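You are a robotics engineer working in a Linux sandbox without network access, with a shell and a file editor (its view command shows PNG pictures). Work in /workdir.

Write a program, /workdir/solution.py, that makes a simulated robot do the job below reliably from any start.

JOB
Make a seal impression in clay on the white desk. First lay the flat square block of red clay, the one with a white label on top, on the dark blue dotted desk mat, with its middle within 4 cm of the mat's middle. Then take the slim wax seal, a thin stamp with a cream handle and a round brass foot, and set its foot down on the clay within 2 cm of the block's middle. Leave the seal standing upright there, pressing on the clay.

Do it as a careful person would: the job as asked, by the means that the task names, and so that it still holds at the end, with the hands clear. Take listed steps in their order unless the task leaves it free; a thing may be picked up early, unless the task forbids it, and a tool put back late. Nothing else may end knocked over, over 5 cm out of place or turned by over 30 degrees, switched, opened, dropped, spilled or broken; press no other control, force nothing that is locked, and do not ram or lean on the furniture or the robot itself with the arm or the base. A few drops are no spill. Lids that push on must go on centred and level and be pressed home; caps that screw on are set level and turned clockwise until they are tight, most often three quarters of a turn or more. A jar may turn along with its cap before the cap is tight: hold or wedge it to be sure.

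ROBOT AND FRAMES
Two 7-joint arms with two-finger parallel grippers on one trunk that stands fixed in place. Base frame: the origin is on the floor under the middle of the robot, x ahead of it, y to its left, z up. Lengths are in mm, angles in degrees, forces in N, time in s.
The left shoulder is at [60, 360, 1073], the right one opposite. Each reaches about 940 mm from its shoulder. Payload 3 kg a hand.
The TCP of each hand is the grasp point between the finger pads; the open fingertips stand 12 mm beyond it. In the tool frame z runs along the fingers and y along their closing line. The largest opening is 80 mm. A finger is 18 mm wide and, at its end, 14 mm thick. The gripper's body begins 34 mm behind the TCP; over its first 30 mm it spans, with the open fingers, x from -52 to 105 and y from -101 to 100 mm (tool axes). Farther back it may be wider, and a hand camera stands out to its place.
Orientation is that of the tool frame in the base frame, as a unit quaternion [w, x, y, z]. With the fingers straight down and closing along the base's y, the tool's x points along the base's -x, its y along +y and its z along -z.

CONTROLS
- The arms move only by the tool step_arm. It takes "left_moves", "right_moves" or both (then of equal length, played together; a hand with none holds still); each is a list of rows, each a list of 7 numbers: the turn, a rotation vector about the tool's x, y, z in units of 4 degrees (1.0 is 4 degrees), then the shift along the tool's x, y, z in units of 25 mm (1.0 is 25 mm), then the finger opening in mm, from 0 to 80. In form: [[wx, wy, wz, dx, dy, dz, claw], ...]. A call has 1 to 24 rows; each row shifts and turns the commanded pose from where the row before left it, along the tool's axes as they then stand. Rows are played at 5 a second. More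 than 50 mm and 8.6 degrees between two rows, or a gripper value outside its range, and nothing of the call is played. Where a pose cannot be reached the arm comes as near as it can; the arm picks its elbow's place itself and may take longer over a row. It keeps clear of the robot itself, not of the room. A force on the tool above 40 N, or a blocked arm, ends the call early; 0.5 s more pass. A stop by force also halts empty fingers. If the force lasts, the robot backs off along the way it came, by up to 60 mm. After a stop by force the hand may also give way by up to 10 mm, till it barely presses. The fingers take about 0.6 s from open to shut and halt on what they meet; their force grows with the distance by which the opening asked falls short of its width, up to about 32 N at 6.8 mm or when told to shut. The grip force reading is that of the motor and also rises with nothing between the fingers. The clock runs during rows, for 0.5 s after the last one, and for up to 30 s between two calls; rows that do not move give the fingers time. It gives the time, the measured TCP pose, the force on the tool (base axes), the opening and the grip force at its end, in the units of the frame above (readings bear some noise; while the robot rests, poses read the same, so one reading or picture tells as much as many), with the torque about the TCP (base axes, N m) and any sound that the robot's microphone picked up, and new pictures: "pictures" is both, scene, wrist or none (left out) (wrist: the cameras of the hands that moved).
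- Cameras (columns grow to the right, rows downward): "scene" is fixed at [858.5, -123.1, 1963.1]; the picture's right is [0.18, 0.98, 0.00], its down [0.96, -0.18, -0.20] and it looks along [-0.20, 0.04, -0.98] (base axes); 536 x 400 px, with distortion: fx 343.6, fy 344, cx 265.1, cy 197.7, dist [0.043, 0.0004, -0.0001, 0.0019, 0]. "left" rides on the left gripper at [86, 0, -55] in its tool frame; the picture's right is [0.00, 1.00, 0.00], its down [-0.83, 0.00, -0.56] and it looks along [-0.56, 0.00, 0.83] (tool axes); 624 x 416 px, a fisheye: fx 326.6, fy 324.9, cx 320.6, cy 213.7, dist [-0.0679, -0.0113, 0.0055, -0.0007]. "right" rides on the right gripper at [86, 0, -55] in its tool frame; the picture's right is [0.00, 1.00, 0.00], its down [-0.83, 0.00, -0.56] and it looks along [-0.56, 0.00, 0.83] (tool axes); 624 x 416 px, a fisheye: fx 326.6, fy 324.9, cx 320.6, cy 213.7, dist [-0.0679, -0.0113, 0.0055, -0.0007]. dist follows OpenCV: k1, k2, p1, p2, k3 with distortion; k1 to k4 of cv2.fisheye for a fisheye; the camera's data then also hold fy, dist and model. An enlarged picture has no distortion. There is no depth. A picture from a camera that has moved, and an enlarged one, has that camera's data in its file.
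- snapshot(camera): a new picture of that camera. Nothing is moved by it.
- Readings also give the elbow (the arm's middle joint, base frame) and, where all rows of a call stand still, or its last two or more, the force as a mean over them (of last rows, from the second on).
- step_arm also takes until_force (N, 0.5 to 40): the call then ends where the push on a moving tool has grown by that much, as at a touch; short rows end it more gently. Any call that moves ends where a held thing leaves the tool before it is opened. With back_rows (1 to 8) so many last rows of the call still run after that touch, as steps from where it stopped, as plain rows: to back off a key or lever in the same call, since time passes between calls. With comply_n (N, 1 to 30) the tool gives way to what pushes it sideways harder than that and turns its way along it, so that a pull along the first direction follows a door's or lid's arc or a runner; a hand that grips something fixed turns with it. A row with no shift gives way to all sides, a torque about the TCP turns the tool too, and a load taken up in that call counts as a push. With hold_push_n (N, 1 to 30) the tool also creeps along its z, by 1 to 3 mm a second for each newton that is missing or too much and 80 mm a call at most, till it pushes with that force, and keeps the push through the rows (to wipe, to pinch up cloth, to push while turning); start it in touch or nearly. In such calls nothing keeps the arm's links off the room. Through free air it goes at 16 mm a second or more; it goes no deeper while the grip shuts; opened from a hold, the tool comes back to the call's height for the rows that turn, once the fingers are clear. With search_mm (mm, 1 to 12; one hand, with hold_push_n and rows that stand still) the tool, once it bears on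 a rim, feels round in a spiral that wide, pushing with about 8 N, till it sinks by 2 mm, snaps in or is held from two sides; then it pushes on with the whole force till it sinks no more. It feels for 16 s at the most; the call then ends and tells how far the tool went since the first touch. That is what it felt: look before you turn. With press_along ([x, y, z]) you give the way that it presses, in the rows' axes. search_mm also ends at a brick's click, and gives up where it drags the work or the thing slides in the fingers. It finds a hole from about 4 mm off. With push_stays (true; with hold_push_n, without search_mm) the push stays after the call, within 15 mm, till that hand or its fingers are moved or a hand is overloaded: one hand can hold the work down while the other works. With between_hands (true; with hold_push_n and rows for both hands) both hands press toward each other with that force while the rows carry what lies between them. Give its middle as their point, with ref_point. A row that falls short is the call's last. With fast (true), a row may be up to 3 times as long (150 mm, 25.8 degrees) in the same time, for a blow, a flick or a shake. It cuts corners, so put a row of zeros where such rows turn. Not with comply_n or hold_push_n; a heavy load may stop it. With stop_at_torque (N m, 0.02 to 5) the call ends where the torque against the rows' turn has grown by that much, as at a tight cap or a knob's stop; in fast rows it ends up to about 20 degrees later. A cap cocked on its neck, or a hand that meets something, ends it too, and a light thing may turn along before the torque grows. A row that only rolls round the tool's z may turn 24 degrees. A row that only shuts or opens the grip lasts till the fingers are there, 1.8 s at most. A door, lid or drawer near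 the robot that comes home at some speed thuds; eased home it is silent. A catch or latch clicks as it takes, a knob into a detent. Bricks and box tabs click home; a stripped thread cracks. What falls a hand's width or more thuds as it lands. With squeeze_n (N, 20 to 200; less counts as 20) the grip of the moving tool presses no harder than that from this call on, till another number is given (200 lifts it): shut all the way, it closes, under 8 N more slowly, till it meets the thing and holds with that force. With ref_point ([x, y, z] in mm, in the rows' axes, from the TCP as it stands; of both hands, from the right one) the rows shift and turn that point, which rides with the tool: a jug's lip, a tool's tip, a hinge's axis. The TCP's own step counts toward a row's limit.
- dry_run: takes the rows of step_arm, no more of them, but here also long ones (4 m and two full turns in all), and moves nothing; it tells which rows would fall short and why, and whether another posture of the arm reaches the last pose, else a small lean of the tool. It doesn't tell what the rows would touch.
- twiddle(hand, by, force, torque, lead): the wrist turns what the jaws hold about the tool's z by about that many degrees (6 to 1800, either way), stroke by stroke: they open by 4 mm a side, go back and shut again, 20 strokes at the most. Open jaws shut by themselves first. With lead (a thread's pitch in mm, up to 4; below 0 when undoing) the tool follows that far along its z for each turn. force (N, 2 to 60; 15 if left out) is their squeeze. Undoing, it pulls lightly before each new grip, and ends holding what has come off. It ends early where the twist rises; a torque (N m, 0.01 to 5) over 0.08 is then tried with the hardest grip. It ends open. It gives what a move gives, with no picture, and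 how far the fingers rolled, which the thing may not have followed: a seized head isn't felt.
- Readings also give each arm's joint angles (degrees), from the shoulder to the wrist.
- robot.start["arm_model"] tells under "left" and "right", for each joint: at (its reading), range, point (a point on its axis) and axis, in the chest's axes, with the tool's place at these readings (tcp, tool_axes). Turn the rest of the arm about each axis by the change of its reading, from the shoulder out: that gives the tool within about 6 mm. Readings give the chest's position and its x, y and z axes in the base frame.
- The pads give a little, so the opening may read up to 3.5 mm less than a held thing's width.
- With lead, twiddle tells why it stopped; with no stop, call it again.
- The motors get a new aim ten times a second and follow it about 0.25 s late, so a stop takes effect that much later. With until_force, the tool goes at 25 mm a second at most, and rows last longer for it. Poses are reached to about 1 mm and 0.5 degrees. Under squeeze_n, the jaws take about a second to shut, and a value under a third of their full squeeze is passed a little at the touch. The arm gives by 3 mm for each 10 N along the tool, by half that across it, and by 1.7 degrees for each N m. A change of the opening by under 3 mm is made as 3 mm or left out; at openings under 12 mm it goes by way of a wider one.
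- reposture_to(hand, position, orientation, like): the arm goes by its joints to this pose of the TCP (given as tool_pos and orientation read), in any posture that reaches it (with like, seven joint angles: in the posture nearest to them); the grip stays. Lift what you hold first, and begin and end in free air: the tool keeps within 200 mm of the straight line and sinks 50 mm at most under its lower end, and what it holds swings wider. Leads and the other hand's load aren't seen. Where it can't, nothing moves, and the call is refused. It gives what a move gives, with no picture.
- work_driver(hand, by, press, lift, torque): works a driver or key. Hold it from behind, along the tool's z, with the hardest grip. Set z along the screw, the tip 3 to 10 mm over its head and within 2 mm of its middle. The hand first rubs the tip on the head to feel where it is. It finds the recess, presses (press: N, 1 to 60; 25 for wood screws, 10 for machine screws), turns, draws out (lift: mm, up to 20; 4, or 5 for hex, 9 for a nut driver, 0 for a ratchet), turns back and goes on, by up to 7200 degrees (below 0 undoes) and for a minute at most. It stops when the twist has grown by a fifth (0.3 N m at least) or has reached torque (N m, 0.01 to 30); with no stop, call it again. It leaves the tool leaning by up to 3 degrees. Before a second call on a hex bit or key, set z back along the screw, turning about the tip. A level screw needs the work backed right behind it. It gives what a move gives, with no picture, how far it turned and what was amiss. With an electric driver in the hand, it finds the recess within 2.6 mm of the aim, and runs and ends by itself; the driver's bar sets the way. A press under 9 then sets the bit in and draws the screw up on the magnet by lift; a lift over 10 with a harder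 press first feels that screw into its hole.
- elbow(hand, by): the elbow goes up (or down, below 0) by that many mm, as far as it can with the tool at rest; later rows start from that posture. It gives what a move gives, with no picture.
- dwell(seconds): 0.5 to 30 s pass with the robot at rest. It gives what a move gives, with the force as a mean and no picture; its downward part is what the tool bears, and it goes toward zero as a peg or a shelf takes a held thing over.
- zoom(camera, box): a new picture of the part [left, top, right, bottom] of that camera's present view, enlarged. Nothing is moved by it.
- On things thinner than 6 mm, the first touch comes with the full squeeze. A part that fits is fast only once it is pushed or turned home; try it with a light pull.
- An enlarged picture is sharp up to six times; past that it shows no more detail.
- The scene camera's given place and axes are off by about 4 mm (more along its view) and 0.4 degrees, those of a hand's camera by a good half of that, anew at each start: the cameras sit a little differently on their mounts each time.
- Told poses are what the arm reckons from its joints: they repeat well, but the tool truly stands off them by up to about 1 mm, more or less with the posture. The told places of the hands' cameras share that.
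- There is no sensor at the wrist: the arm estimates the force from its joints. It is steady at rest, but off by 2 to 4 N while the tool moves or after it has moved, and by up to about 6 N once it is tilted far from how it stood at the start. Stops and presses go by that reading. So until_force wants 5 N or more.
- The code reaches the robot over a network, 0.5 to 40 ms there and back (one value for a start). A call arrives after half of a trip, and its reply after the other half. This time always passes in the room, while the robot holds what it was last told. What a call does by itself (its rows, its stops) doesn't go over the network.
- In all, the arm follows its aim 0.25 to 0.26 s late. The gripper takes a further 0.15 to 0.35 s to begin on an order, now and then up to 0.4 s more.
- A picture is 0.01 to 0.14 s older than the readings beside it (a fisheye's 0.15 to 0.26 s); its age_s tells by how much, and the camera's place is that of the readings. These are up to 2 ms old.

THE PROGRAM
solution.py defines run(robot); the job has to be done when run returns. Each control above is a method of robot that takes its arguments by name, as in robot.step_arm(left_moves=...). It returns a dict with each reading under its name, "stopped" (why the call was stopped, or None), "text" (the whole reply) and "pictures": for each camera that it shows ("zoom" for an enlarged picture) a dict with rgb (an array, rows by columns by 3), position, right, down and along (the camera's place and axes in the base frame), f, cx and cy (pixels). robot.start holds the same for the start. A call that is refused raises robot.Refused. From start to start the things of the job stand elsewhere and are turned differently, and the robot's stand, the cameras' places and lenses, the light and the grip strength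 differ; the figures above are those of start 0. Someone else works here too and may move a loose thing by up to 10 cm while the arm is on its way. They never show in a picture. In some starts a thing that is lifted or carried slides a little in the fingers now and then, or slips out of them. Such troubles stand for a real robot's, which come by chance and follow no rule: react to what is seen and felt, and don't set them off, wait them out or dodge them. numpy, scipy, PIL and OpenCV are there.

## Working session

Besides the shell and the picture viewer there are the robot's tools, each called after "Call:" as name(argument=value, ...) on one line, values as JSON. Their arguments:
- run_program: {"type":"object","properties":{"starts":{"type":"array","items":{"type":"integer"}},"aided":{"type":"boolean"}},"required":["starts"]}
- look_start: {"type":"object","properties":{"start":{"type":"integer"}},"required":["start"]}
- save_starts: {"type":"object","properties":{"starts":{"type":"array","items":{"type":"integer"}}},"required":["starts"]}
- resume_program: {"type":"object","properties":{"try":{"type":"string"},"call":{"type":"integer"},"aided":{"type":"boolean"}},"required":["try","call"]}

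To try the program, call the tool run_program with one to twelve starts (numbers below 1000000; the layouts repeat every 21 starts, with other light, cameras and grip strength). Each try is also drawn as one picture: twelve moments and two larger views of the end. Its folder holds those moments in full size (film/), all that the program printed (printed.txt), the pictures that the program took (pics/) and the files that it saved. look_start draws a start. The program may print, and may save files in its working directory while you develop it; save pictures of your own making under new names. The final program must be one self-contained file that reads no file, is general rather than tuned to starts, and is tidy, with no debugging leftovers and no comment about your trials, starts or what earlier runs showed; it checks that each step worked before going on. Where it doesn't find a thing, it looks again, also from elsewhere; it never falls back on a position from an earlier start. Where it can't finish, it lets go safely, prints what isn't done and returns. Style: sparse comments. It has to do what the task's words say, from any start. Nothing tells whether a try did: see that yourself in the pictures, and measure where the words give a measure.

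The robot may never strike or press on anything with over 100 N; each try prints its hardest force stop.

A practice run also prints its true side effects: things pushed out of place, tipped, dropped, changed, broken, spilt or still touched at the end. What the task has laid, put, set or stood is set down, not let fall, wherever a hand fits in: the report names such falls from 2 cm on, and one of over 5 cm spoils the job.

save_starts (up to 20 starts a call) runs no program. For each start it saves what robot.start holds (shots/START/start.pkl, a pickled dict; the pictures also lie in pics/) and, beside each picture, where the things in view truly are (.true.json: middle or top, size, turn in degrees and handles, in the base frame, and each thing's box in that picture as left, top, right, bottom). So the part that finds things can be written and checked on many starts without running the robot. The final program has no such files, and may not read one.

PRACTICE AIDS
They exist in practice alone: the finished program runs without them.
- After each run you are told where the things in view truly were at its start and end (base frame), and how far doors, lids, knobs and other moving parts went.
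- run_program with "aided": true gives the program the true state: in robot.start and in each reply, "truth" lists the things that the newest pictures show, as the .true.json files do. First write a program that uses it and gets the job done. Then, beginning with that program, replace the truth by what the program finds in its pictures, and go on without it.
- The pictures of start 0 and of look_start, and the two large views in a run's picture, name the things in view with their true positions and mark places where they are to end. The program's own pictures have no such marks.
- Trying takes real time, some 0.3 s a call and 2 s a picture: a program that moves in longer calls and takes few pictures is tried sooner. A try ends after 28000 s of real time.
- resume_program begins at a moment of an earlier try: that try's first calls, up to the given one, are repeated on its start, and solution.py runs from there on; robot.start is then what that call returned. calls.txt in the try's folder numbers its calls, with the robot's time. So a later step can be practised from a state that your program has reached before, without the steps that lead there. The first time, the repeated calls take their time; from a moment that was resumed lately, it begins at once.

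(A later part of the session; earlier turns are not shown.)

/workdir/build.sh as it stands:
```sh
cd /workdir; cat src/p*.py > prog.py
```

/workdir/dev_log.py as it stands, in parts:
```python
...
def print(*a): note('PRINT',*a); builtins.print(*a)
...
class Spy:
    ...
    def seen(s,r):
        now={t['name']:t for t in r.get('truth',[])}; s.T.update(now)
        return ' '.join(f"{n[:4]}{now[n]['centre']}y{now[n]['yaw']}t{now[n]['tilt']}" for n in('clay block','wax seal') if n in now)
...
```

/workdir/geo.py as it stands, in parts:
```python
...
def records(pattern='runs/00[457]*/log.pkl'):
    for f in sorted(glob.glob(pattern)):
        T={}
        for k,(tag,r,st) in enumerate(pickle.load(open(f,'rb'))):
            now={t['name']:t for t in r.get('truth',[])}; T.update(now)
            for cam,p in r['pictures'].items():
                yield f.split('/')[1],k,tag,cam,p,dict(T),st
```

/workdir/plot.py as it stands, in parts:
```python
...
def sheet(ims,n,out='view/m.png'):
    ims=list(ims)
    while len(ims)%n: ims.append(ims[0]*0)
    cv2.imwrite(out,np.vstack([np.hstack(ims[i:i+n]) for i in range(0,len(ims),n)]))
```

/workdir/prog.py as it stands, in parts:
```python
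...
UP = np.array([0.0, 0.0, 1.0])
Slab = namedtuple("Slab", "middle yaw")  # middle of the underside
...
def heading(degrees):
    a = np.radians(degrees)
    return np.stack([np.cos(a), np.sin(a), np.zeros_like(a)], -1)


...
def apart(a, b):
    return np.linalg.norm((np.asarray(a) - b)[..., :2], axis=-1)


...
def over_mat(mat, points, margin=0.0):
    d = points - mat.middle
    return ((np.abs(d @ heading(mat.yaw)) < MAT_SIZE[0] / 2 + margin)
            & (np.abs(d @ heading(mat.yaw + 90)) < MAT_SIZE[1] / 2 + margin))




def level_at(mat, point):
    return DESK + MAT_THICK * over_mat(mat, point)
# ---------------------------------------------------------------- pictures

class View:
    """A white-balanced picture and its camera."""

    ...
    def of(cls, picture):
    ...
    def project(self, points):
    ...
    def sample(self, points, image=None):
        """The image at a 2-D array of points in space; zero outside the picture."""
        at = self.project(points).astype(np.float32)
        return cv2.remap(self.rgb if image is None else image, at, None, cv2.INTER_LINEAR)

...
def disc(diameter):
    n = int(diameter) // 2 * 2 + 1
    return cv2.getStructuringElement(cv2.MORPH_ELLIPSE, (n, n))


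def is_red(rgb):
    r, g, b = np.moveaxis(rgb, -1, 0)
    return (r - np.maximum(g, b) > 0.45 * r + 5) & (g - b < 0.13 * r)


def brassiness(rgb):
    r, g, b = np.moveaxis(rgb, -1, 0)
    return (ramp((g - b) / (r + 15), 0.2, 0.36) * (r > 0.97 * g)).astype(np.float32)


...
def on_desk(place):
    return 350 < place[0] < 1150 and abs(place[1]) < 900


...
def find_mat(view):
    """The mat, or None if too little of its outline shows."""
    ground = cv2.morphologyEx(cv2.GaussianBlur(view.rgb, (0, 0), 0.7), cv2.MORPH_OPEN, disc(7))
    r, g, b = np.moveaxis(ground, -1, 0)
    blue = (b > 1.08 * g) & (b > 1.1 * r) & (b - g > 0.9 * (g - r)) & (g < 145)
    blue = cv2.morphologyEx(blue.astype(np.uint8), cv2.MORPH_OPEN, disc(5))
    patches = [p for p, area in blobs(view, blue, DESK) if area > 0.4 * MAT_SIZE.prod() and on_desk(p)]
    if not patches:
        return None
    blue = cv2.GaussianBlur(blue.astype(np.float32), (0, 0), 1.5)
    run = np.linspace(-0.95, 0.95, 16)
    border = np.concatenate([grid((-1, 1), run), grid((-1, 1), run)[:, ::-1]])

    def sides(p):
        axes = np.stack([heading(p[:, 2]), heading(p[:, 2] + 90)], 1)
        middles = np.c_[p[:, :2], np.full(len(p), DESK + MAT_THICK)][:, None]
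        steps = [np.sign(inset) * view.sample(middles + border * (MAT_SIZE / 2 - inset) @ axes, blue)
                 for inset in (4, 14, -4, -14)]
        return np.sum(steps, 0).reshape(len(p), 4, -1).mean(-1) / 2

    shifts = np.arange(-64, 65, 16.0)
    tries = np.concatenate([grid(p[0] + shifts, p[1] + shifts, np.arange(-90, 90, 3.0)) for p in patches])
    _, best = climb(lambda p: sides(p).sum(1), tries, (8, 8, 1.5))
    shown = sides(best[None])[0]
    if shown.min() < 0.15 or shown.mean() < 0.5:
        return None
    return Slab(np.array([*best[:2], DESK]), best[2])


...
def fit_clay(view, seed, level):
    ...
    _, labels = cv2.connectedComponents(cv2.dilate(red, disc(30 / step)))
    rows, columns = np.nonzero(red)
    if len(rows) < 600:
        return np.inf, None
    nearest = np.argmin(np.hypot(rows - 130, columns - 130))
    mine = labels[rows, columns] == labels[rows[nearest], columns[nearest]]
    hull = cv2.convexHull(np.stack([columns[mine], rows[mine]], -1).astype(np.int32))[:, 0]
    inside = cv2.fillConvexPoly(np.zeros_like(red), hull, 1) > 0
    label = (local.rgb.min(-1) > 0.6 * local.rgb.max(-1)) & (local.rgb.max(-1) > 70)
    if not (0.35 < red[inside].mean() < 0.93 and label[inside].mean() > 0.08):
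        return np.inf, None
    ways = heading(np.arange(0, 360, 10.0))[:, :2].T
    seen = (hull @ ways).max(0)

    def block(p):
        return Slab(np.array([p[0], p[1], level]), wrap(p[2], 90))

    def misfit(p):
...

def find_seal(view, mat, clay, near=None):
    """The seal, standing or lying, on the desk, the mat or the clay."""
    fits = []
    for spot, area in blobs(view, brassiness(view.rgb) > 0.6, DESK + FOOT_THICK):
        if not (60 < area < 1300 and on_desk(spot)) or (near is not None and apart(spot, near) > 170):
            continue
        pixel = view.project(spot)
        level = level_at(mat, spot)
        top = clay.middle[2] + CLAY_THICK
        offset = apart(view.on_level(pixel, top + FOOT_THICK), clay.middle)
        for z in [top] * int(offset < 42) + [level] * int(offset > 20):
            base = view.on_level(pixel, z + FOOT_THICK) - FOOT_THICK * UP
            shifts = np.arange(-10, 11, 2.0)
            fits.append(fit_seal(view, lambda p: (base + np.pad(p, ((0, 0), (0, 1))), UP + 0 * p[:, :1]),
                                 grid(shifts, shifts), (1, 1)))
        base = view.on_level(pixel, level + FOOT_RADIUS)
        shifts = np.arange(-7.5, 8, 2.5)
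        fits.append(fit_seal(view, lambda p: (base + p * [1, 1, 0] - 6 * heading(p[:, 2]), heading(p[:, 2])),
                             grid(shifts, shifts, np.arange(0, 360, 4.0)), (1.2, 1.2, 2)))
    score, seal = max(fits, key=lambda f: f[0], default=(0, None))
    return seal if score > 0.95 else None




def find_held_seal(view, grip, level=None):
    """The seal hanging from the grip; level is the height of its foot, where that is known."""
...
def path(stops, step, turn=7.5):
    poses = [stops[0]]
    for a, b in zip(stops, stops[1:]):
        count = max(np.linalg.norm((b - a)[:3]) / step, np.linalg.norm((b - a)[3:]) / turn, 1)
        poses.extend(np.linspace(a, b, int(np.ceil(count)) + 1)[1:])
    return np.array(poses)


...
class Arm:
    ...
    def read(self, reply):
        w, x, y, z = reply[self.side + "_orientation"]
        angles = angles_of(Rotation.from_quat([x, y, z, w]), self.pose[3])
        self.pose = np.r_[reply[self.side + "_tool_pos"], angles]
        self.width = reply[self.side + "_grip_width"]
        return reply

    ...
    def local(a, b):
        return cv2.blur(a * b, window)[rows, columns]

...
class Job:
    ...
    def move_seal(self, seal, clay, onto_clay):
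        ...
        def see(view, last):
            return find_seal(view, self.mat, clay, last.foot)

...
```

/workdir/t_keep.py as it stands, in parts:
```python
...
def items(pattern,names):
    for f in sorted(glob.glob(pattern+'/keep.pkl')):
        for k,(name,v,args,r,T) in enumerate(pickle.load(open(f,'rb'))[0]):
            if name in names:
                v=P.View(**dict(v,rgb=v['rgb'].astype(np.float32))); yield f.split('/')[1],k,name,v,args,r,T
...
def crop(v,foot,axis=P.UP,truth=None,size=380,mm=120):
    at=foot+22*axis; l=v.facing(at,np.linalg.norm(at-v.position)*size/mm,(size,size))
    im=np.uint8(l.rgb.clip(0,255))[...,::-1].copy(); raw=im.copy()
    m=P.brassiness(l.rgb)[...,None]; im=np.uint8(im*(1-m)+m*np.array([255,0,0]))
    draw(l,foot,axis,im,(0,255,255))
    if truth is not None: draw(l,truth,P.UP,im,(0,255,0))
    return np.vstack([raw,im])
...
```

View /workdir/view/m.png

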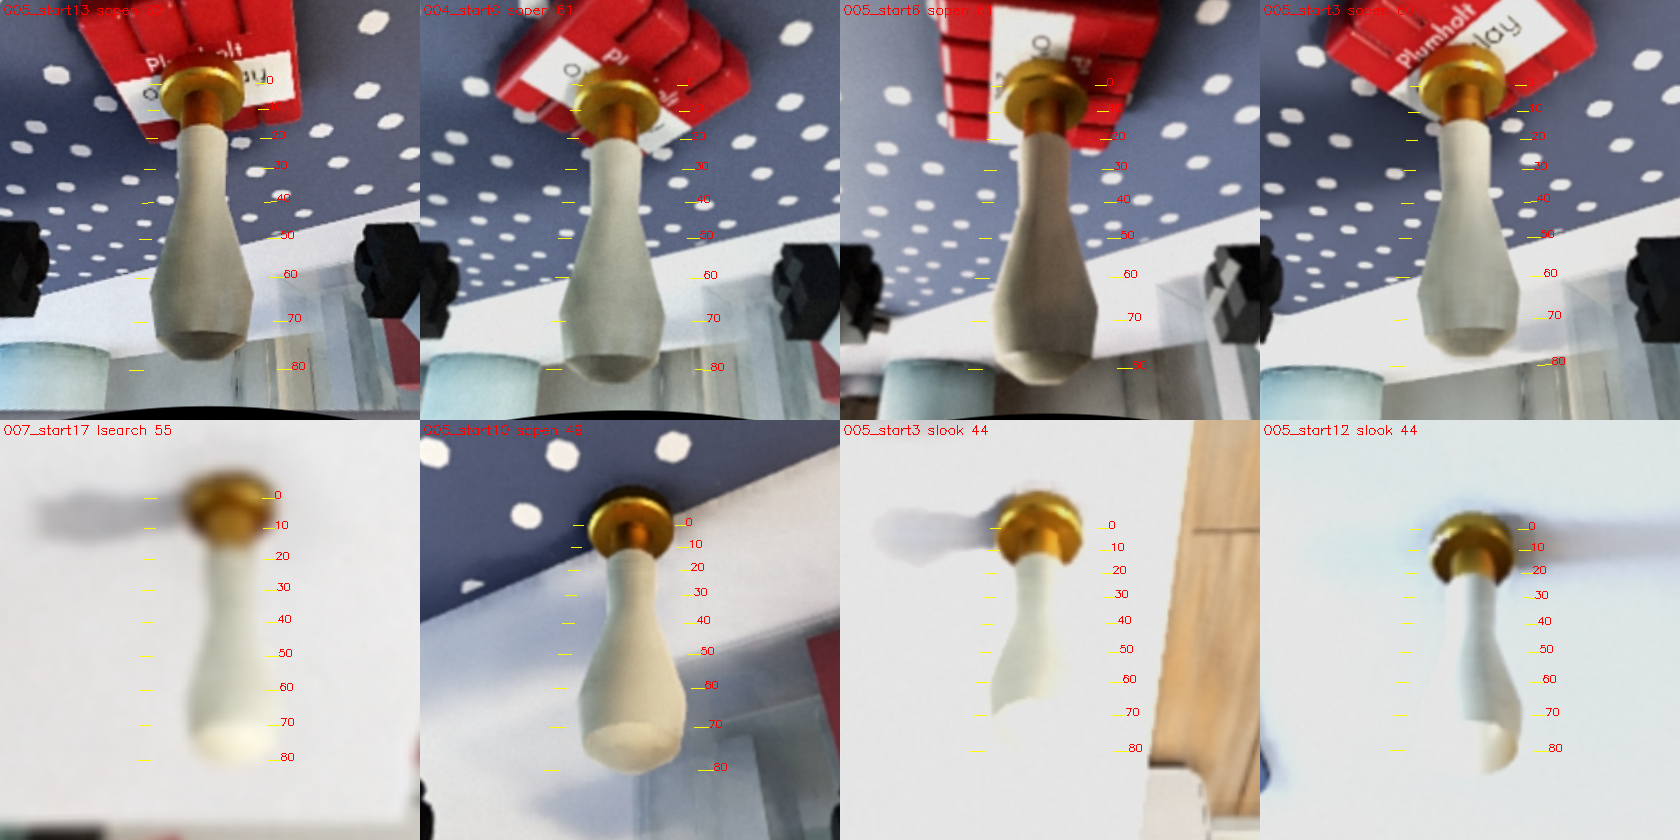

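```bash
cd /workdir; python - <<'E'
import re
p='src/p2_vision.py'; s=open(p).read()
s=s.replace('''def find_seal(view, mat, clay, near=None):
    """The seal, standing or lying, on the desk, the mat or the clay."""
    fits = []''','''def find_seal(view, mat, clay, last=None):
    """The seal, standing or lying, on the desk, the mat or the clay; in doubt, as it was last seen."""
    fits, likely = [], UP if last is None else last.axis''')
s=s.replace("or (near is not None and apart(spot, near) > 170):\n            continue\n        pixel","or (last is not None and apart(spot, last.foot) > 170):\n            continue\n        pixel")
s=s.replace('''    score, seal = max(fits, key=lambda f: f[0], default=(0, None))
    return seal if score > 0.95 else None




''','''    score, seal = max(fits, key=lambda f: f[0] + 0.15 * (f[1].axis @ likely > 0.9), default=(0, None))
    return seal if score > 0.95 else None


''')
open(p,'w').write(s)
p='src/p6_job.py'; s=open(p).read()
s=s.replace("find_seal(view, self.mat, clay, last.foot)","find_seal(view, self.mat, clay, last)")
open(p,'w').write(s)
p='src/p1_head.py'; s=open(p).read()
s=s.replace("\n\n\n\n\ndef level_at","\n\n\ndef level_at").rstrip('\n')+'\n\n\n'
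open(p,'w').write(s)
E
sh build.sh
cat > t_fp.py <<'E'
from geo import *
import prog as P, collections
rec=[]
_f=P.fit_seal
def f(*a):
    r=_f(*a); rec.append(r); return r
P.fit_seal=f
fp=[];tp=collections.defaultdict(list)
for run,k,tag,cam,p,T,st in records():
    if cam=='scene' or tag in('sset','scarry','sdown','sopen','sgrip') or 'wax seal' not in T or 'dotted desk mat' not in T: continue
    c=T['clay block']; m=T['dotted desk mat']; mat=P.Slab(np.array([*m['centre'][:2],750.]),0.)
    s=T['wax seal']; v=P.View.of(p); true=np.array(s['centre'])-[0,0,40]; clay=P.Slab(np.array(c['centre'])-[0,0,8],c['yaw'])
    rec.clear(); P.find_seal(v,mat,clay)
    for sc,se in rec:
        if P.apart(se.foot,true)>45: fp.append((round(sc,2),run,k,tag,cam,(se.foot-mat.middle).round().tolist(),se.axis.round(1).tolist()))
    up=[sc for sc,se in rec if P.apart(se.foot,true)<45 and se.axis[2]>0.9]; ly=[sc for sc,se in rec if P.apart(se.foot,true)<45 and se.axis[2]<0.9]
    if up and ly: tp[tag].append((max(up),max(up)-max(ly)))
fp.sort(reverse=True); print(len(fp))
for x in fp[:14]: print(x)
for k,v in tp.items(): print(k,len(v),np.min(v,0).round(2),np.mean(v,0).round(2))
E
time python t_fp.py
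```

```text
74
(np.float64(1.2), '005_start3', 0, 'start', 'right', [468.0, -250.0, 12.0], [0.5, 0.9, 0.0])
(np.float64(1.15), '005_start4', 2, 'zleft', 'zoom', [-197.0, 144.0, 12.0], [-0.2, 1.0, 0.0])
(np.float64(1.05), '005_start13', 0, 'start', 'left', [417.0, 726.0, 12.0], [0.9, 0.4, 0.0])
(np.float64(1.02), '007_start8', 0, 'start', 'left', [297.0, 673.0, 12.0], [-0.2, 1.0, 0.0])
(np.float64(1.02), '005_start8', 0, 'start', 'left', [297.0, 673.0, 12.0], [-0.2, 1.0, 0.0])
(np.float64(0.96), '005_start2', 15, 'spre', 'left', [196.0, 685.0, 12.0], [0.7, -0.7, 0.0])
(np.float64(0.94), '005_start2', 14, 'slook', 'left', [282.0, 766.0, 12.0], [-0.6, -0.8, 0.0])
(np.float64(0.92), '005_start2', 14, 'slook', 'left', [368.0, 834.0, 12.0], [-0.6, -0.8, 0.0])
(np.float64(0.89), '005_start2', 18, 'slift', 'left', [262.0, 719.0, 12.0], [-0.6, -0.8, 0.0])
(np.float64(0.87), '005_start11', 3, 'look', 'right', [-163.0, -360.0, 12.0], [0.7, 0.7, 0.0])
(np.float64(0.87), '005_start11', 0, 'start', 'right', [476.0, -236.0, 12.0], [-0.8, -0.6, 0.0])
(np.float64(0.85), '005_start2', 14, 'slook', 'left', [508.0, 949.0, 12.0], [-0.5, -0.9, 0.0])
(np.float64(0.8), '005_start10', 2, 'zleft', 'zoom', [-157.0, 164.0, 12.0], [0.4, -0.9, 0.0])
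(np.float64(0.79), '007_start2', 0, 'start', 'left', [-243.0, 180.0, 12.0], [0.1, -1.0, 0.0])
slook 14 [ 1.13 -0.08] [1.34 0.06]
spre 14 [ 1.2  -0.02] [1.45 0.15]
sshut 14 [1.44 0.08] [1.64 0.29]
slift 14 [ 0.89 -0.14] [ 1.05 -0.06]
saway 14 [1.44 0.12] [1.61 0.25]
start 29 [ 0.82 -0.29] [1.34 0.09]
zseal 12 [1.29 0.25] [1.49 0.46]
zleft 12 [1.13 0.04] [1.39 0.29]
zend 9 [1.19 0.42] [1.46 0.61]
away 1 [ 0.86 -0.25] [ 0.86 -0.25]
lsearch 6 [1.09 0.08] [1.31 0.24]
survey 8 [ 0.34 -0.71] [ 0.7  -0.42]
real	0m54.241s
user	0m37.745s
sys	0m4.327s
```

```bash
cd /workdir; cat > t_fp2.py <<'E'
from geo import *
import prog as P, collections, plot
from t_keep import crop
rec=[]
_f=P.fit_seal
def f(*a):
    r=_f(*a); rec.append(r); return r
P.fit_seal=f
fp=[]
for run,k,tag,cam,p,T,st in records():
    if cam=='scene' or tag not in('start','zleft','zseal','spre','slook','look','lsearch') or 'wax seal' not in T or 'dotted desk mat' not in T: continue
    c=T['clay block']; m=T['dotted desk mat']; mat=P.Slab(np.array([*m['centre'][:2],750.]),0.)
    s=T['wax seal']; v=P.View.of(p); true=np.array(s['centre'])-[0,0,40]; clay=P.Slab(np.array(c['centre'])-[0,0,8],c['yaw'])
    rec.clear(); P.find_seal(v,mat,clay)
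    for sc,se in rec:
        if P.apart(se.foot,true)>45 and sc>0.7: fp.append((sc,run,tag,crop(v,*se,size=200,mm=200)))
fp.sort(key=lambda f:-f[0]); ims=[]
for sc,run,tag,im in fp[:16]: cv2.putText(im,f'{run} {tag} {sc:.2f}',(3,14),0,0.4,(0,255,255),1); ims.append(im)
print(len(fp)); ims and plot.sheet(ims,8)
E
python t_fp2.py
```

```text
22
```

View /workdir/view/m.png

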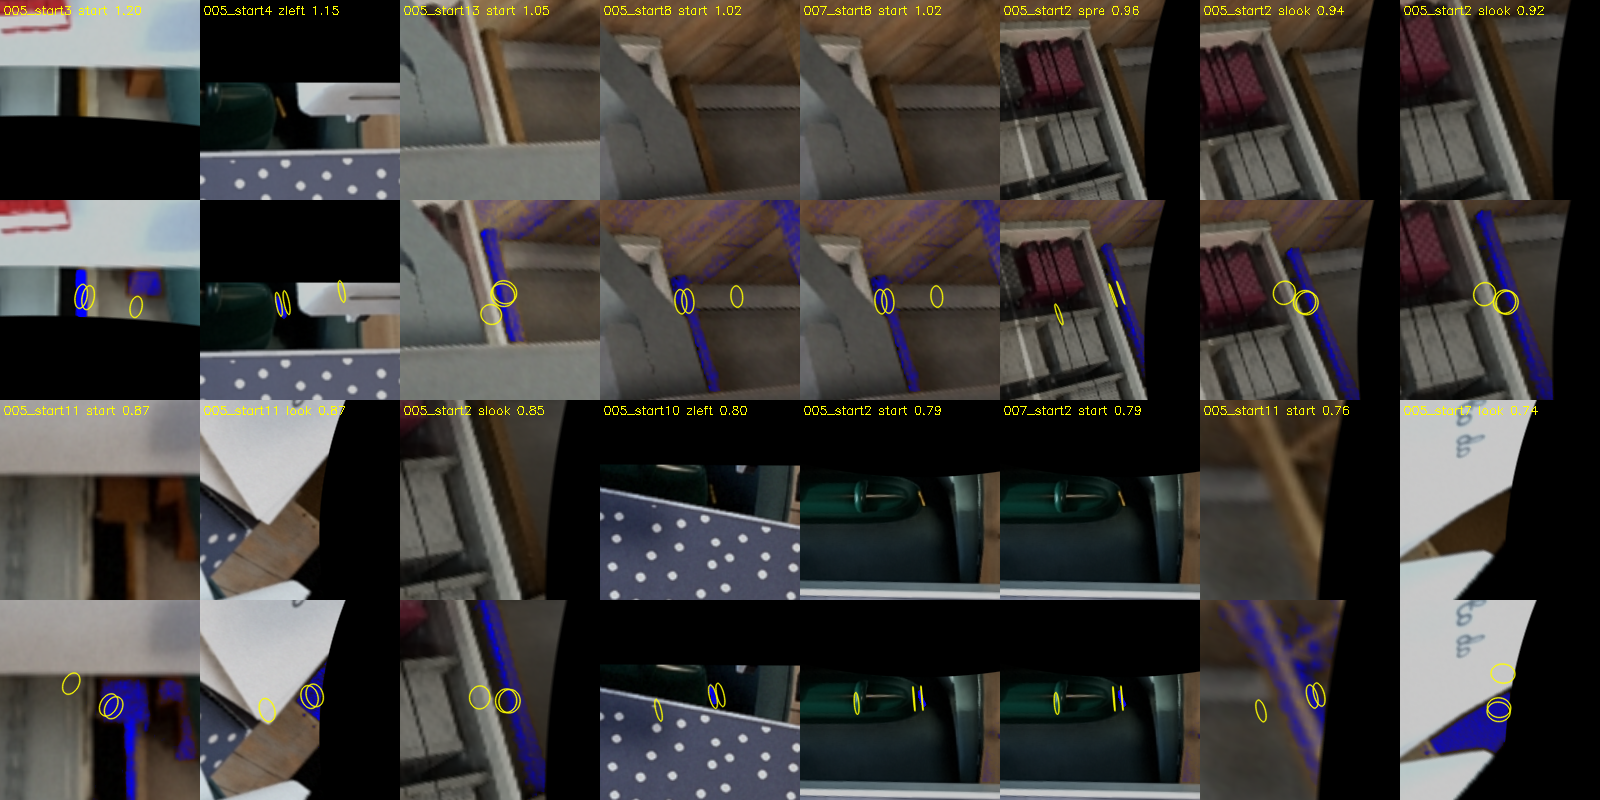

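```bash
cd /workdir; python - <<'E'
p='src/p2_vision.py'; s=open(p).read()
s=s.replace('''def brassiness(rgb):''','''def is_blue(rgb):
    r, g, b = np.moveaxis(rgb, -1, 0)
    return (b > 1.08 * g) & (b > 1.1 * r) & (b - g > 0.9 * (g - r)) & (g < 145)


def is_white(rgb):
    return (rgb.min(-1) > 0.6 * rgb.max(-1)) & (rgb.max(-1) > 70)


def brassiness(rgb):''')
s=s.replace('''    r, g, b = np.moveaxis(ground, -1, 0)
    blue = (b > 1.08 * g) & (b > 1.1 * r) & (b - g > 0.9 * (g - r)) & (g < 145)
    blue = cv2.morphologyEx(blue.astype(np.uint8), cv2.MORPH_OPEN, disc(5))
''','''    blue = cv2.morphologyEx(is_blue(ground).astype(np.uint8), cv2.MORPH_OPEN, disc(5))
''')
s=s.replace('''    label = (local.rgb.min(-1) > 0.6 * local.rgb.max(-1)) & (local.rgb.max(-1) > 70)
''','').replace("label[inside].mean()","is_white(local.rgb)[inside].mean()")
s=s.replace('''        pixel = view.project(spot)
''','''        around = view.sample(spot + np.array([22, 30])[:, None, None] * heading(np.arange(0, 360, 10.0)))
        if (is_white(around) | is_red(around) | is_blue(around) & over_mat(mat, spot, 40)).mean() < 0.62:
            continue
        pixel = view.project(spot)
''')
open(p,'w').write(s)
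E
sh build.sh; sed -i "s/P.Slab(np.array(\[\*m\['centre'\]\[:2\],750.\]),0.)/P.Slab(np.array([*m['centre'][:2],750.]),0.)/" t_fp.py; python t_fp.py; python - <<'E'
import sys; sys.path.insert(0,'/workdir')
from geo import *
import prog as P
o=[]
for run,k,tag,cam,p,T,st in records():
    if 'wax seal' not in T or not(cam=='left' and tag in('slook','spre','sdown','sopen','saway','lsearch') or tag in('zseal','zleft')): continue
    m=T['dotted desk mat']; mat=P.Slab(np.array([*m['centre'][:2],750.]),0.)
    v=P.View.of(p); spot=np.array(T['wax seal']['centre'])-[0,0,32.]
    a=v.sample(spot + np.array([22, 30])[:, None, None] * P.heading(np.arange(0, 360, 10.0)))
    o.append((round((P.is_white(a)|P.is_red(a)|P.is_blue(a)&P.over_mat(mat,spot,40)).mean(),2),run,tag))
print(sorted(o)[:8])
E
```

```text
2
(np.float64(1.05), '005_start13', 0, 'start', 'left', [417.0, 726.0, 12.0], [0.9, 0.4, 0.0])
(np.float64(0.58), '005_start13', 0, 'start', 'left', [427.0, 726.0, 0.0], [0.0, 0.0, 1.0])
slook 14 [ 1.13 -0.08] [1.34 0.06]
spre 14 [ 1.2  -0.02] [1.45 0.15]
sshut 14 [1.44 0.08] [1.64 0.29]
slift 14 [ 0.89 -0.14] [ 1.05 -0.06]
saway 14 [1.44 0.12] [1.61 0.25]
start 28 [ 1.   -0.29] [1.36 0.1 ]
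zseal 12 [1.29 0.25] [1.49 0.46]
zleft 12 [1.13 0.04] [1.39 0.29]
zend 9 [1.19 0.42] [1.46 0.61]
away 1 [ 0.86 -0.25] [ 0.86 -0.25]
lsearch 6 [1.09 0.08] [1.31 0.24]
survey 5 [ 0.59 -0.71] [ 0.88 -0.4 ]
[(np.float64(0.67), '005_start7', 'zseal'), (np.float64(0.69), '005_start7', 'zleft'), (np.float64(0.82), '004_start0', 'spre'), (np.float64(0.85), '004_start0', 'sdown'), (np.float64(0.85), '004_start0', 'slook'), (np.float64(0.9), '005_start7', 'saway'), (np.float64(0.92), '005_start11', 'sopen'), (np.float64(0.92), '005_start3', 'sopen')]
```

```bash
cd /workdir; python - <<'E'
p='src/p2_vision.py'; s=open(p).read()
s=s.replace("over_mat(mat, spot, 40)).mean() < 0.62","over_mat(mat, spot, 40)).mean() < 0.5")
s=s.replace("if not (60 < area < 1300 and on_desk(spot)) or","if not (60 < area < 1300 and over_mat(mat, spot, 300)) or")
open(p,'w').write(s)
E
sh build.sh; python t_fp.py | head -8; cat prog.py dev_log.py > solution.py
```

```text
0
slook 14 [ 1.13 -0.08] [1.34 0.06]
spre 14 [ 1.2  -0.02] [1.45 0.15]
sshut 14 [1.44 0.08] [1.64 0.29]
slift 14 [ 0.89 -0.14] [ 1.05 -0.06]
saway 14 [1.44 0.12] [1.61 0.25]
start 29 [ 0.82 -0.29] [1.34 0.09]
zseal 12 [1.29 0.25] [1.49 0.46]
```

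Call:
run_program(starts=[4,7,18], aided=true)

```text
start 4: the program ran to its end; ended at 111 s after 66 calls; force stops 0; side effects: none; picture: runs/010_start4/film.png
truly, at the start (base frame, mm): clay block middle [834.0, -368.0, 758.0], turned 119.0 degrees; dotted desk mat middle [633.0, -75.0, 751.0], turned 180.0 degrees; wax seal middle [542.0, 354.0, 790.0], turned -12.0 degrees; painted stone middle [185.0, -922.0, 769.0], turned -180.0 degrees; sliding window middle [496.0, -986.0, 1087.0], slid to 0.0 (shut 0.0, open 450.0); pen case lid middle [640.0, -719.0, 805.0], turned to -0.0 degrees (shut 0.0, open 110.0); fineliner middle [639.0, -705.0, 791.0], turned -177.0 degrees; spiral diary middle [630.0, -700.0, 775.0], turned 176.0 degrees; fineliner middle [640.0, -720.0, 791.0], turned -177.0 degrees; pen case middle [640.0, -720.0, 793.0], turned -177.0 degrees; fineliner middle [641.0, -735.0, 791.0], turned -177.0 degrees; card folder middle [640.0, -700.0, 758.0], turned -178.0 degrees; market leaflet middle [-40.0, -862.0, 883.0], its own corners [[20.0, -832.0, 797.0], [-100.0, -832.0, 797.0], [-100.0, -869.0, 976.0], [20.0, -869.0, 976.0]], 21% lying open; note pad middle [620.0, -460.0, 774.0], turned 171.0 degrees
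truly, at the end (base frame, mm): clay block middle [632.0, -76.0, 761.0], turned 118.0 degrees; dotted desk mat middle [633.0, -75.0, 751.0], turned -180.0 degrees; wax seal middle [632.0, -76.0, 809.0], turned -48.0 degrees; note pad middle [620.0, -460.0, 774.0], turned 171.0 degrees; order pad middle [640.0, -468.0, 766.0], turned -176.0 degrees; spiral sketchbook middle [635.0, -470.0, 756.0], turned 177.0 degrees; fineliner middle [639.0, -705.0, 791.0], turned -177.0 degrees; spiral diary middle [630.0, -700.0, 775.0], turned 176.0 degrees; pen case lid middle [640.0, -719.0, 805.0], turned to -0.0 degrees (shut 0.0, open 110.0); fineliner middle [640.0, -720.0, 791.0], turned -177.0 degrees; pen case middle [640.0, -720.0, 793.0], turned -177.0 degrees; card folder middle [640.0, -700.0, 758.0], turned -178.0 degrees; fineliner middle [641.0, -735.0, 791.0], turned -177.0 degrees
truly, parts that move: sliding window slides from 0 (shut) to 450 (open) mm: 0 at the start, 0 to 0 on the way, 0 at the end; pen case lid turns from 0 (shut) to 110 (open) degrees: -0 at the start, -0 to -0 on the way, -0 at the end; stapler arm turns from 0 (shut) to 6 (open) degrees: -0 at the start, -0 to -0 on the way, -0 at the end; desk lamp power button slides from 0 (shut) to 2 (open) mm: -0 at the start, -0 to -0 on the way, -0 at the end; clip case lid turns from 0 (shut) to 110 (open) degrees: -0 at the start, -0 to -0 on the way, -0 at the end
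Done: the seal stands on the clay.

start 7: the program ran to its end; ended at 104 s after 65 calls; force stops 0; side effects: none; picture: runs/010_start7/film.png
truly, at the start (base frame, mm): clay block middle [885.0, -343.0, 758.0], turned -48.0 degrees; dotted desk mat middle [633.0, -75.0, 751.0], turned 180.0 degrees; wax seal middle [529.0, 292.0, 790.0], turned -24.0 degrees; note pad middle [620.0, -460.0, 774.0], turned 171.0 degrees; order pad middle [640.0, -468.0, 766.0], turned -176.0 degrees; spiral sketchbook middle [635.0, -470.0, 756.0], turned 177.0 degrees; staple box middle [870.0, -70.0, 794.0], turned 180.0 degrees; stapler arm middle [933.0, -16.0, 792.0], turned to -0.0 degrees (shut 0.0, open 6.0); binder clip middle [933.0, 110.0, 756.0], turned -158.0 degrees; binder clip middle [935.0, 80.0, 756.0], turned 158.0 degrees; binder clip middle [938.0, 50.0, 756.0], turned 174.0 degrees; clip case lid middle [980.0, 85.0, 771.0], turned to -0.0 degrees (shut 0.0, open 110.0); stapler middle [940.0, -15.0, 765.0], turned -84.0 degrees; binder clip middle [977.0, 114.0, 756.0], turned -175.0 degrees; clear organiser middle [950.0, -100.0, 817.0], turned 180.0 degrees; binder clip middle [980.0, 84.0, 756.0], turned -176.0 degrees
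truly, at the end (base frame, mm): clay block middle [629.0, -78.0, 761.0], turned -48.0 degrees; dotted desk mat middle [633.0, -75.0, 751.0], turned 180.0 degrees; wax seal middle [630.0, -78.0, 809.0], turned -51.0 degrees; note pad middle [620.0, -460.0, 774.0], turned 171.0 degrees; order pad middle [640.0, -468.0, 766.0], turned -176.0 degrees; spiral sketchbook middle [635.0, -470.0, 756.0], turned 177.0 degrees; fineliner middle [639.0, -705.0, 791.0], turned -177.0 degrees; spiral diary middle [630.0, -700.0, 775.0], turned 176.0 degrees; pen case lid middle [640.0, -720.0, 805.0], turned to -0.0 degrees (shut 0.0, open 110.0); fineliner middle [640.0, -720.0, 791.0], turned -177.0 degrees; pen case middle [640.0, -720.0, 793.0], turned -177.0 degrees; card folder middle [640.0, -700.0, 758.0], turned -178.0 degrees; fineliner middle [640.0, -735.0, 791.0], turned -177.0 degrees
truly, parts that move: stapler arm turns from 0 (shut) to 6 (open) degrees: -0 at the start, -0 to -0 on the way, -0 at the end; clip case lid turns from 0 (shut) to 110 (open) degrees: -0 at the start, -0 to -0 on the way, -0 at the end; pen case lid turns from 0 (shut) to 110 (open) degrees: -0 at the start, -0 to -0 on the way, -0 at the end
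Done: the seal stands on the clay.

start 18: the program ran to its end; ended at 114 s after 65 calls; force stops 0; side effects: none; picture: runs/010_start18/film.png
truly, at the start (base frame, mm): clay block middle [927.0, -422.0, 758.0], turned -51.0 degrees; dotted desk mat middle [633.0, -75.0, 751.0], turned 180.0 degrees; wax seal middle [833.0, 312.0, 790.0], turned -19.0 degrees; painted stone middle [185.0, -922.0, 769.0], turned -180.0 degrees; sliding window middle [496.0, -986.0, 1087.0], slid to 0.0 (shut 0.0, open 450.0); pen case lid middle [640.0, -719.0, 805.0], turned to -0.0 degrees (shut 0.0, open 110.0); spiral diary middle [630.0, -700.0, 775.0], turned 176.0 degrees; fineliner middle [639.0, -705.0, 791.0], turned -177.0 degrees; fineliner middle [640.0, -720.0, 791.0], turned -177.0 degrees; pen case middle [640.0, -720.0, 793.0], turned -177.0 degrees; fineliner middle [641.0, -735.0, 791.0], turned -177.0 degrees; card folder middle [640.0, -700.0, 758.0], turned -178.0 degrees; note pad middle [620.0, -460.0, 774.0], turned 171.0 degrees
truly, at the end (base frame, mm): clay block middle [630.0, -79.0, 761.0], turned -51.0 degrees; dotted desk mat middle [633.0, -75.0, 751.0], turned 180.0 degrees; wax seal middle [630.0, -79.0, 809.0], turned -53.0 degrees; note pad middle [620.0, -460.0, 774.0], turned 171.0 degrees; order pad middle [640.0, -468.0, 766.0], turned -176.0 degrees; spiral sketchbook middle [635.0, -470.0, 756.0], turned 177.0 degrees; fineliner middle [639.0, -705.0, 791.0], turned -177.0 degrees; spiral diary middle [630.0, -700.0, 775.0], turned 176.0 degrees; pen case lid middle [640.0, -719.0, 805.0], turned to -0.0 degrees (shut 0.0, open 110.0); fineliner middle [640.0, -720.0, 791.0], turned -177.0 degrees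; pen case middle [640.0, -720.0, 793.0], turned -177.0 degrees; card folder middle [640.0, -700.0, 758.0], turned -178.0 degrees; fineliner middle [641.0, -735.0, 791.0], turned -177.0 degrees
truly, parts that move: sliding window slides from 0 (shut) to 450 (open) mm: 0 at the start, 0 to 0 on the way, 0 at the end; pen case lid turns from 0 (shut) to 110 (open) degrees: -0 at the start, -0 to -0 on the way, -0 at the end; desk lamp power button slides from 0 (shut) to 2 (open) mm: -0 at the start, -0 to -0 on the way, -0 at the end; stapler arm turns from 0 (shut) to 6 (open) degrees: -0 at the start, -0 to -0 on the way, -0 at the end; clip case lid turns from 0 (shut) to 110 (open) degrees: -0 at the start, -0 to -0 on the way, -0 at the end
Done: the seal stands on the clay.
```

```bash
cd /workdir; cat > lg.py <<'E'
import sys,re
for d in sys.argv[1:]:
    print('==',d)
    for l in open(f'runs/{d}/log.txt'):
        l=l.rstrip()
        if 'every row is in reach' in l: continue
        l=re.sub(r'(\d)\.0\b',r'\1',l); l=re.sub(r'(\d\d)\.\d\b',r'\1',l); l=l.replace(', ',',')
        l=re.sub(r'^(\d+ \w+(<\w+)?(<\w+)?)[<\w]*',r'\1',l)
        print(l[:170])
E
python lg.py 010_start18
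```

```text
== 010_start18
1 move<travel<withdraw 2.6 l [459,380,990] [180,-0.1,0] F [-0.2,-0.6,-0.1] w 80  clay[927,-422,758]y-51.0t0 wax [833,312,790]y-19.0t0
2 move<travel<withdraw 6 r [460,-379,990] [180,0.1,0] F [1.1,0.2,-0.8] w 80  clay[927,-422,758]y-51.0t0 wax [833,312,790]y-19.0t0
3 locate_mat snapshot clay[927,-422,758]y-51.0t0 wax [833,312,790]y-19.0t0
    find_mat [[634,-79,750],0.2] 0.3
    find_clay [[931,-422,750],39] 0.2
4 move<survey<lay_clay 11 r [460,-379,990] [356,0.3,0] F [-0.1,1.4,0.2] w 80  clay[927,-422,758]y-51.0t0 wax [833,312,790]y-19.0t0
5 move<survey<lay_clay 16 r [725,-408,1020] [356,67,-0.3] F [0.2,-0.5,0.8] w 80  clay[927,-422,758]y-51.0t0 wax [833,312,790]y-19.0t0
6 move<survey<lay_clay 18 r [727,-408,1019] [355,66,0.6] F [-0.2,0.2,1.2] w 80  clay[927,-422,758]y-51.0t0 wax [833,312,790]y-19.0t0
7 look<survey<lay_clay 19 r [727,-407,1019] [355,66,0.6] F [-0.2,0,1.3] w 80  clay[927,-422,758]y-51.0t0 wax [833,312,790]y-19.0t0
8 move<survey<lay_clay 20 r [729,-358,1020] [356,67,-0.2] F [-0.9,0,2] w 80  clay[927,-422,758]y-51.0t0 wax [833,312,790]y-19.0t0
9 look<survey<lay_clay 21 r [729,-358,1020] [356,67,-0.2] F [-0.9,-0.4,2.2] w 80  clay[927,-422,758]y-51.0t0 wax [833,312,790]y-19.0t0
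10 move<survey<lay_clay 22 r [690,-355,989] [356,66,-0.2] F [0.6,0.5,2.5] w 80  clay[927,-422,758]y-51.0t0 wax [833,312,790]y-19.0t0
11 look<survey<lay_clay 23 r [690,-355,989] [356,66,-0.2] F [0.3,0.6,2.2] w 80  clay[927,-422,758]y-51.0t0 wax [833,312,790]y-19.0t0
12 move<survey<lay_clay 24 r [686,-404,990] [355,67,0.7] F [0.2,0.4,1.7] w 80  clay[927,-422,758]y-51.0t0 wax [833,312,790]y-19.0t0
13 look<survey<lay_clay 25 r [686,-405,990] [355,67,0.5] F [0,0.4,1.3] w 80  clay[927,-422,758]y-51.0t0 wax [833,312,790]y-19.0t0
    find_clay [[924,-421,750],39] 0.1
    choose 693 ([916,-412,768,309,42,0],[916,-412,768,309,42,0],27) 10
15 move<travel<close_in 38 r [862,-409,868] [309,42,-0.2] F [-0.7,0.9,1] w 80  clay[927,-422,758]y-51.0t0 wax [833,312,790]y-19.0t0
16 look<close_in<lay_clay 39 r [861,-409,868] [309,42,-0.2] F [-0.4,0.6,1.1] w 80  clay[927,-422,758]y-51.0t0 wax [833,312,790]y-19.0t0
    find_clay [[925,-420,750],39] 0.1
    choose 693 ([918,-411,768,309,46,0],[918,-411,768,309,46,0],29) 0.7
18 move<close_in<lay_clay 41 r [908,-411,806] [308,45,-0.2] F [-0.5,0.1,1.8] w 80  clay[927,-422,758]y-51.0t0 wax [833,312,790]y-19.0t0
19 look<close_in<lay_clay 42 r [908,-410,806] [308,45,-0.1] F [-0.9,0.8,1.3] w 80  clay[927,-422,758]y-51.0t0 wax [833,312,790]y-19.0t0
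    find_clay [[925,-420,750],39] 0.1
20 move<take<lay_clay 43 r [908,-410,806] [308,46,0] F [0.2,0.8,1.7] w 80  clay[927,-422,758]y-51.0t0 wax [833,312,790]y-19.0t0
21 move<feel<take 45 r [917,-410,768] [309,46,-0.1] F [0.4,2.3,1.1] w 80  clay[927,-422,758]y-51.0t0 wax [833,312,790]y-19.0t0
22 look<take<lay_clay 46 r [917,-411,768] [309,46,0] F [0.5,2.2,1.2] w 80  clay[927,-422,758]y-51.0t0 wax [833,312,790]y-19.0t0
    find_clay [[925,-420,750],39] 0
23 grip<take<lay_clay 49 r [917,-411,768] [309,46,0.1] F [0.4,1.9,1.2] w 55  clay[927,-422,758]y-51.0t0 wax [833,312,790]y-19.0t0
    choose 81 ([619,-69,784,309,46,0.1],[619,-69,784,309,46,0.1],12) 0.8
25 move<carry<lay_clay 54 r [620,-67,785] [309,46,0.1] F [0.8,1.9,0.9] w 55  clay[629,-79,775]y-51.0t0 wax [833,312,790]y-19.0t0
26 move<feel<lay_clay 56 r [621,-67,771] [309,46,-0.1] F [-0.5,0.9,2.4] w 55 stopped in row 5 (right hand): the force on the tool changed by as muc clay[630,-79,761]y-51.
27 move<feel<lay_clay 57 r [620,-67,771] [309,46,0.1] F [0,1.7,2] w 55 stopped in row 2 (right hand): the force on the tool changed by as muc clay[630,-79,761]y-51.0t0 wa
28 grip<lay_clay 58 r [620,-67,771] [309,46,0.1] F [0.4,1.7,2.1] w 79  clay[630,-79,761]y-51.0t0 wax [833,312,790]y-19.0t0
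29 move<withdraw 59 r [620,-67,813] [309,46,0.1] F [0,0.6,-0.4] w 79  clay[630,-79,761]y-51.0t0 wax [833,312,790]y-19.0t0
30 move<travel<withdraw 63 r [458,-380,989] [309,0.1,0.4] F [0.4,1.2,-0.8] w 79  clay[630,-79,761]y-51.0t0 wax [833,312,790]y-19.0t0
31 locate_mat snapshot clay[630,-79,761]y-51.0t0 wax [833,312,790]y-19.0t0
    find_mat [[628,-78,750],0.2] 0.2
    find_clay [[627,-80,753],39] 0.1
32 views<search zoom clay[630,-79,761]y-51.0t0 wax [833,312,790]y-19.0t0
    find_clay [[628,-81,753],39] 0.1
    find_seal None 0
33 views<search zoom clay[630,-79,761]y-51.0t0 wax [833,312,790]y-19.0t0
    find_clay [[628,-81,753],39] 0.1
    find_seal [[830,302,750],[0,0,1]] 0.3
    choose 52 ([830,302,814,175,-15,0],[830,302,814,175,-15,0],204) 0.8
35 move<travel<close_in 67 l [775,307,913] [175,-14,-0.2] F [-0.9,0.2,0.9] w 80  clay[630,-79,761]y-51.0t0 wax [833,312,790]y-19.0t0
36 look<close_in<move_seal 68 l [775,307,913] [175,-14,-0.2] F [-0.9,0.1,1.1] w 80  clay[630,-79,761]y-51.0t0 wax [833,312,790]y-19.0t0
    find_seal [[830,312,750],[0,0,1]] 0.2
    choose 4 ([826,257,913,255,-14,-0.2],[826,257,913,255,-14,-0.2],202) 0.7
38 move<true_camera<close_in 72 l [825,258,913] [256,-14,-0.3] F [0.1,-0.3,0.8] w 80  clay[630,-79,761]y-51.0t0 wax [833,312,790]y-19.0t0
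39 look<true_camera<close_in 73 l [825,258,913] [255,-14,-0.1] F [-0.1,-0.5,0.7] w 80  clay[630,-79,761]y-51.0t0 wax [833,312,790]y-19.0t0
    find_seal [[834,312,750],[0,0,1]] 0.4
    choose 52 ([832,314,814,176,-15,0],[832,314,814,176,-15,0],214) 0.8
41 move<travel<close_in 76 l [777,317,914] [176,-15,0.1] F [-0.5,-1.3,0.4] w 80  clay[630,-79,761]y-51.0t0 wax [833,312,790]y-19.0t0
42 move<close_in<move_seal 78 l [822,316,851] [176,-14,-0.2] F [-0.9,-0.9,2.4] w 80  clay[630,-79,761]y-51.0t0 wax [833,312,790]y-19.0t0
43 look<close_in<move_seal 79 l [822,316,851] [176,-14,-0.2] F [-0.6,-0.6,1.7] w 80  clay[630,-79,761]y-51.0t0 wax [833,312,790]y-19.0t0
    find_seal [[834,315,750],[0,0,1]] 0.3
44 move<take<move_seal 80 l [824,315,851] [176,-14,-0.2] F [-0.5,-0.7,2] w 80  clay[630,-79,761]y-51.0t0 wax [833,312,790]y-19.0t0
45 move<feel<take 82 l [834,314,814] [176,-15,0.1] F [0.7,-0.2,1.5] w 80  clay[630,-79,761]y-51.0t0 wax [833,312,790]y-19.0t0
46 look<take<move_seal 83 l [833,314,814] [176,-15,0.1] F [0.4,-0.2,1.4] w 80  clay[630,-79,761]y-51.0t0 wax [833,312,790]y-19.0t0
    find_seal [[834,314,750],[0,0,1]] 0.3
47 grip<take<move_seal 87 l [833,314,814] [176,-15,0.1] F [0.5,-0.3,1.5] w 20  clay[630,-79,761]y-51.0t0 wax [833,313,790]y-19.0t2
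    choose 7 ([814,277,830,171,-15,0.1],[627,-80,849,142,-15,0.1],173) 0.2
49 move<carry<move_seal 92 l [627,-81,850] [142,-15,0.4] F [0.6,-0.8,0.2] w 20  clay[630,-79,761]y-51.0t0 wax [626,-82,827]y-54.0t2
50 look<press<move_seal 93 l [628,-80,850] [142,-15,0.4] F [0.4,-0.7,0.2] w 20  clay[630,-79,761]y-51.0t0 wax [626,-82,827]y-54.0t2
    find_clay [[634,-77,753],39] 0.1
    find_held_seal [[633,-84,781],[-0.1,0.1,1]] 0.4
51 move<carry<press 95 l [628,-73,851] [142,-15,0.4] F [0.6,-0.7,-0.3] w 20  clay[630,-79,761]y-51.0t0 wax [627,-74,827]y-54.0t2
52 move<feel<press 97 l [628,-73,833] [142,-15,0.4] F [-0.7,-0.1,0.5] w 20 stopped in row 6 (left hand): the force on the tool changed by as much clay[630,-79,761]y-51.0t
53 move<feel<press 98 l [628,-73,833] [142,-15,0.4] F [-0.3,-0.1,0.2] w 20 stopped in row 2 (left hand): the force on the tool changed by as much clay[630,-79,761]y-51.0t
54 look<press<move_seal 99 l [628,-73,833] [142,-15,0.4] F [-0.2,-0.3,0.1] w 20  clay[630,-79,761]y-51.0t0 wax [627,-74,809]y-54.0t2
    find_clay [[634,-77,753],39] 0
    find_held_seal [[630,-72,769],[-0,-0,1]] 0.1
55 move<carry<press 100 l [633,-78,842] [142,-15,0.4] F [-0.4,0.4,0] w 20  clay[630,-79,761]y-51.0t0 wax [632,-79,819]y-54.0t2
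56 move<feel<press 102 l [632,-78,832] [142,-15,0.4] F [-0.2,0.2,-0.4] w 20 stopped in row 5 (left hand): the force on the tool changed by as much clay[630,-79,761]y-51.0
57 move<feel<press 103 l [633,-79,832] [142,-15,0.4] F [0.1,-0.4,0.6] w 20 stopped in row 3 (left hand): the force on the tool changed by as much clay[630,-79,761]y-51.0t
58 look<press<move_seal 104 l [633,-79,832] [142,-15,0.4] F [0.2,-0.4,0.3] w 20  clay[630,-79,761]y-51.0t0 wax [631,-79,809]y-53.0t1
    find_clay [[634,-77,753],40] 0
    find_held_seal [[634,-77,769],[-0,-0,1]] 0.1
59 move<feel<withdraw 105 l [633,-78,832] [142,-15,0.4] F [0.6,-0.4,0] w 20 stopped in row 2 (left hand): the force on the tool changed by as much clay[630,-79,761]y-51.0
60 move<feel<withdraw 106 l [633,-79,832] [142,-15,0.4] F [1.4,-0.7,0.7] w 20 stopped in row 2 (left hand): the force on the tool changed by as much clay[630,-79,761]y-51
61 grip<withdraw<move_seal 108 l [633,-78,832] [142,-15,0.4] F [1.2,-0.7,0.4] w 79  clay[630,-79,761]y-51.0t0 wax [630,-79,809]y-53.0t0
62 move<withdraw<move_seal 109 l [632,-78,874] [142,-15,0.4] F [0.2,-0.4,-0.1] w 79  clay[630,-79,761]y-51.0t0 wax [630,-79,809]y-53.0t0
63 move<travel<withdraw 113 l [460,379,992] [142,0.1,0] F [0.5,-0.2,0.3] w 79  clay[630,-79,761]y-51.0t0 wax [630,-79,809]y-53.0t0
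64 locate_mat snapshot clay[630,-79,761]y-51.0t0 wax [630,-79,809]y-53.0t0
    find_mat [[628,-78,750],0.2] 0.2
    find_clay [[627,-80,753],39] 0.1
65 views<search zoom clay[630,-79,761]y-51.0t0 wax [630,-79,809]y-53.0t0
    find_clay [[628,-81,753],39] 0.1
    find_seal [[629,-81,769],[0,0,1]] 0.2
PRINT Done: the seal stands on the clay.
```

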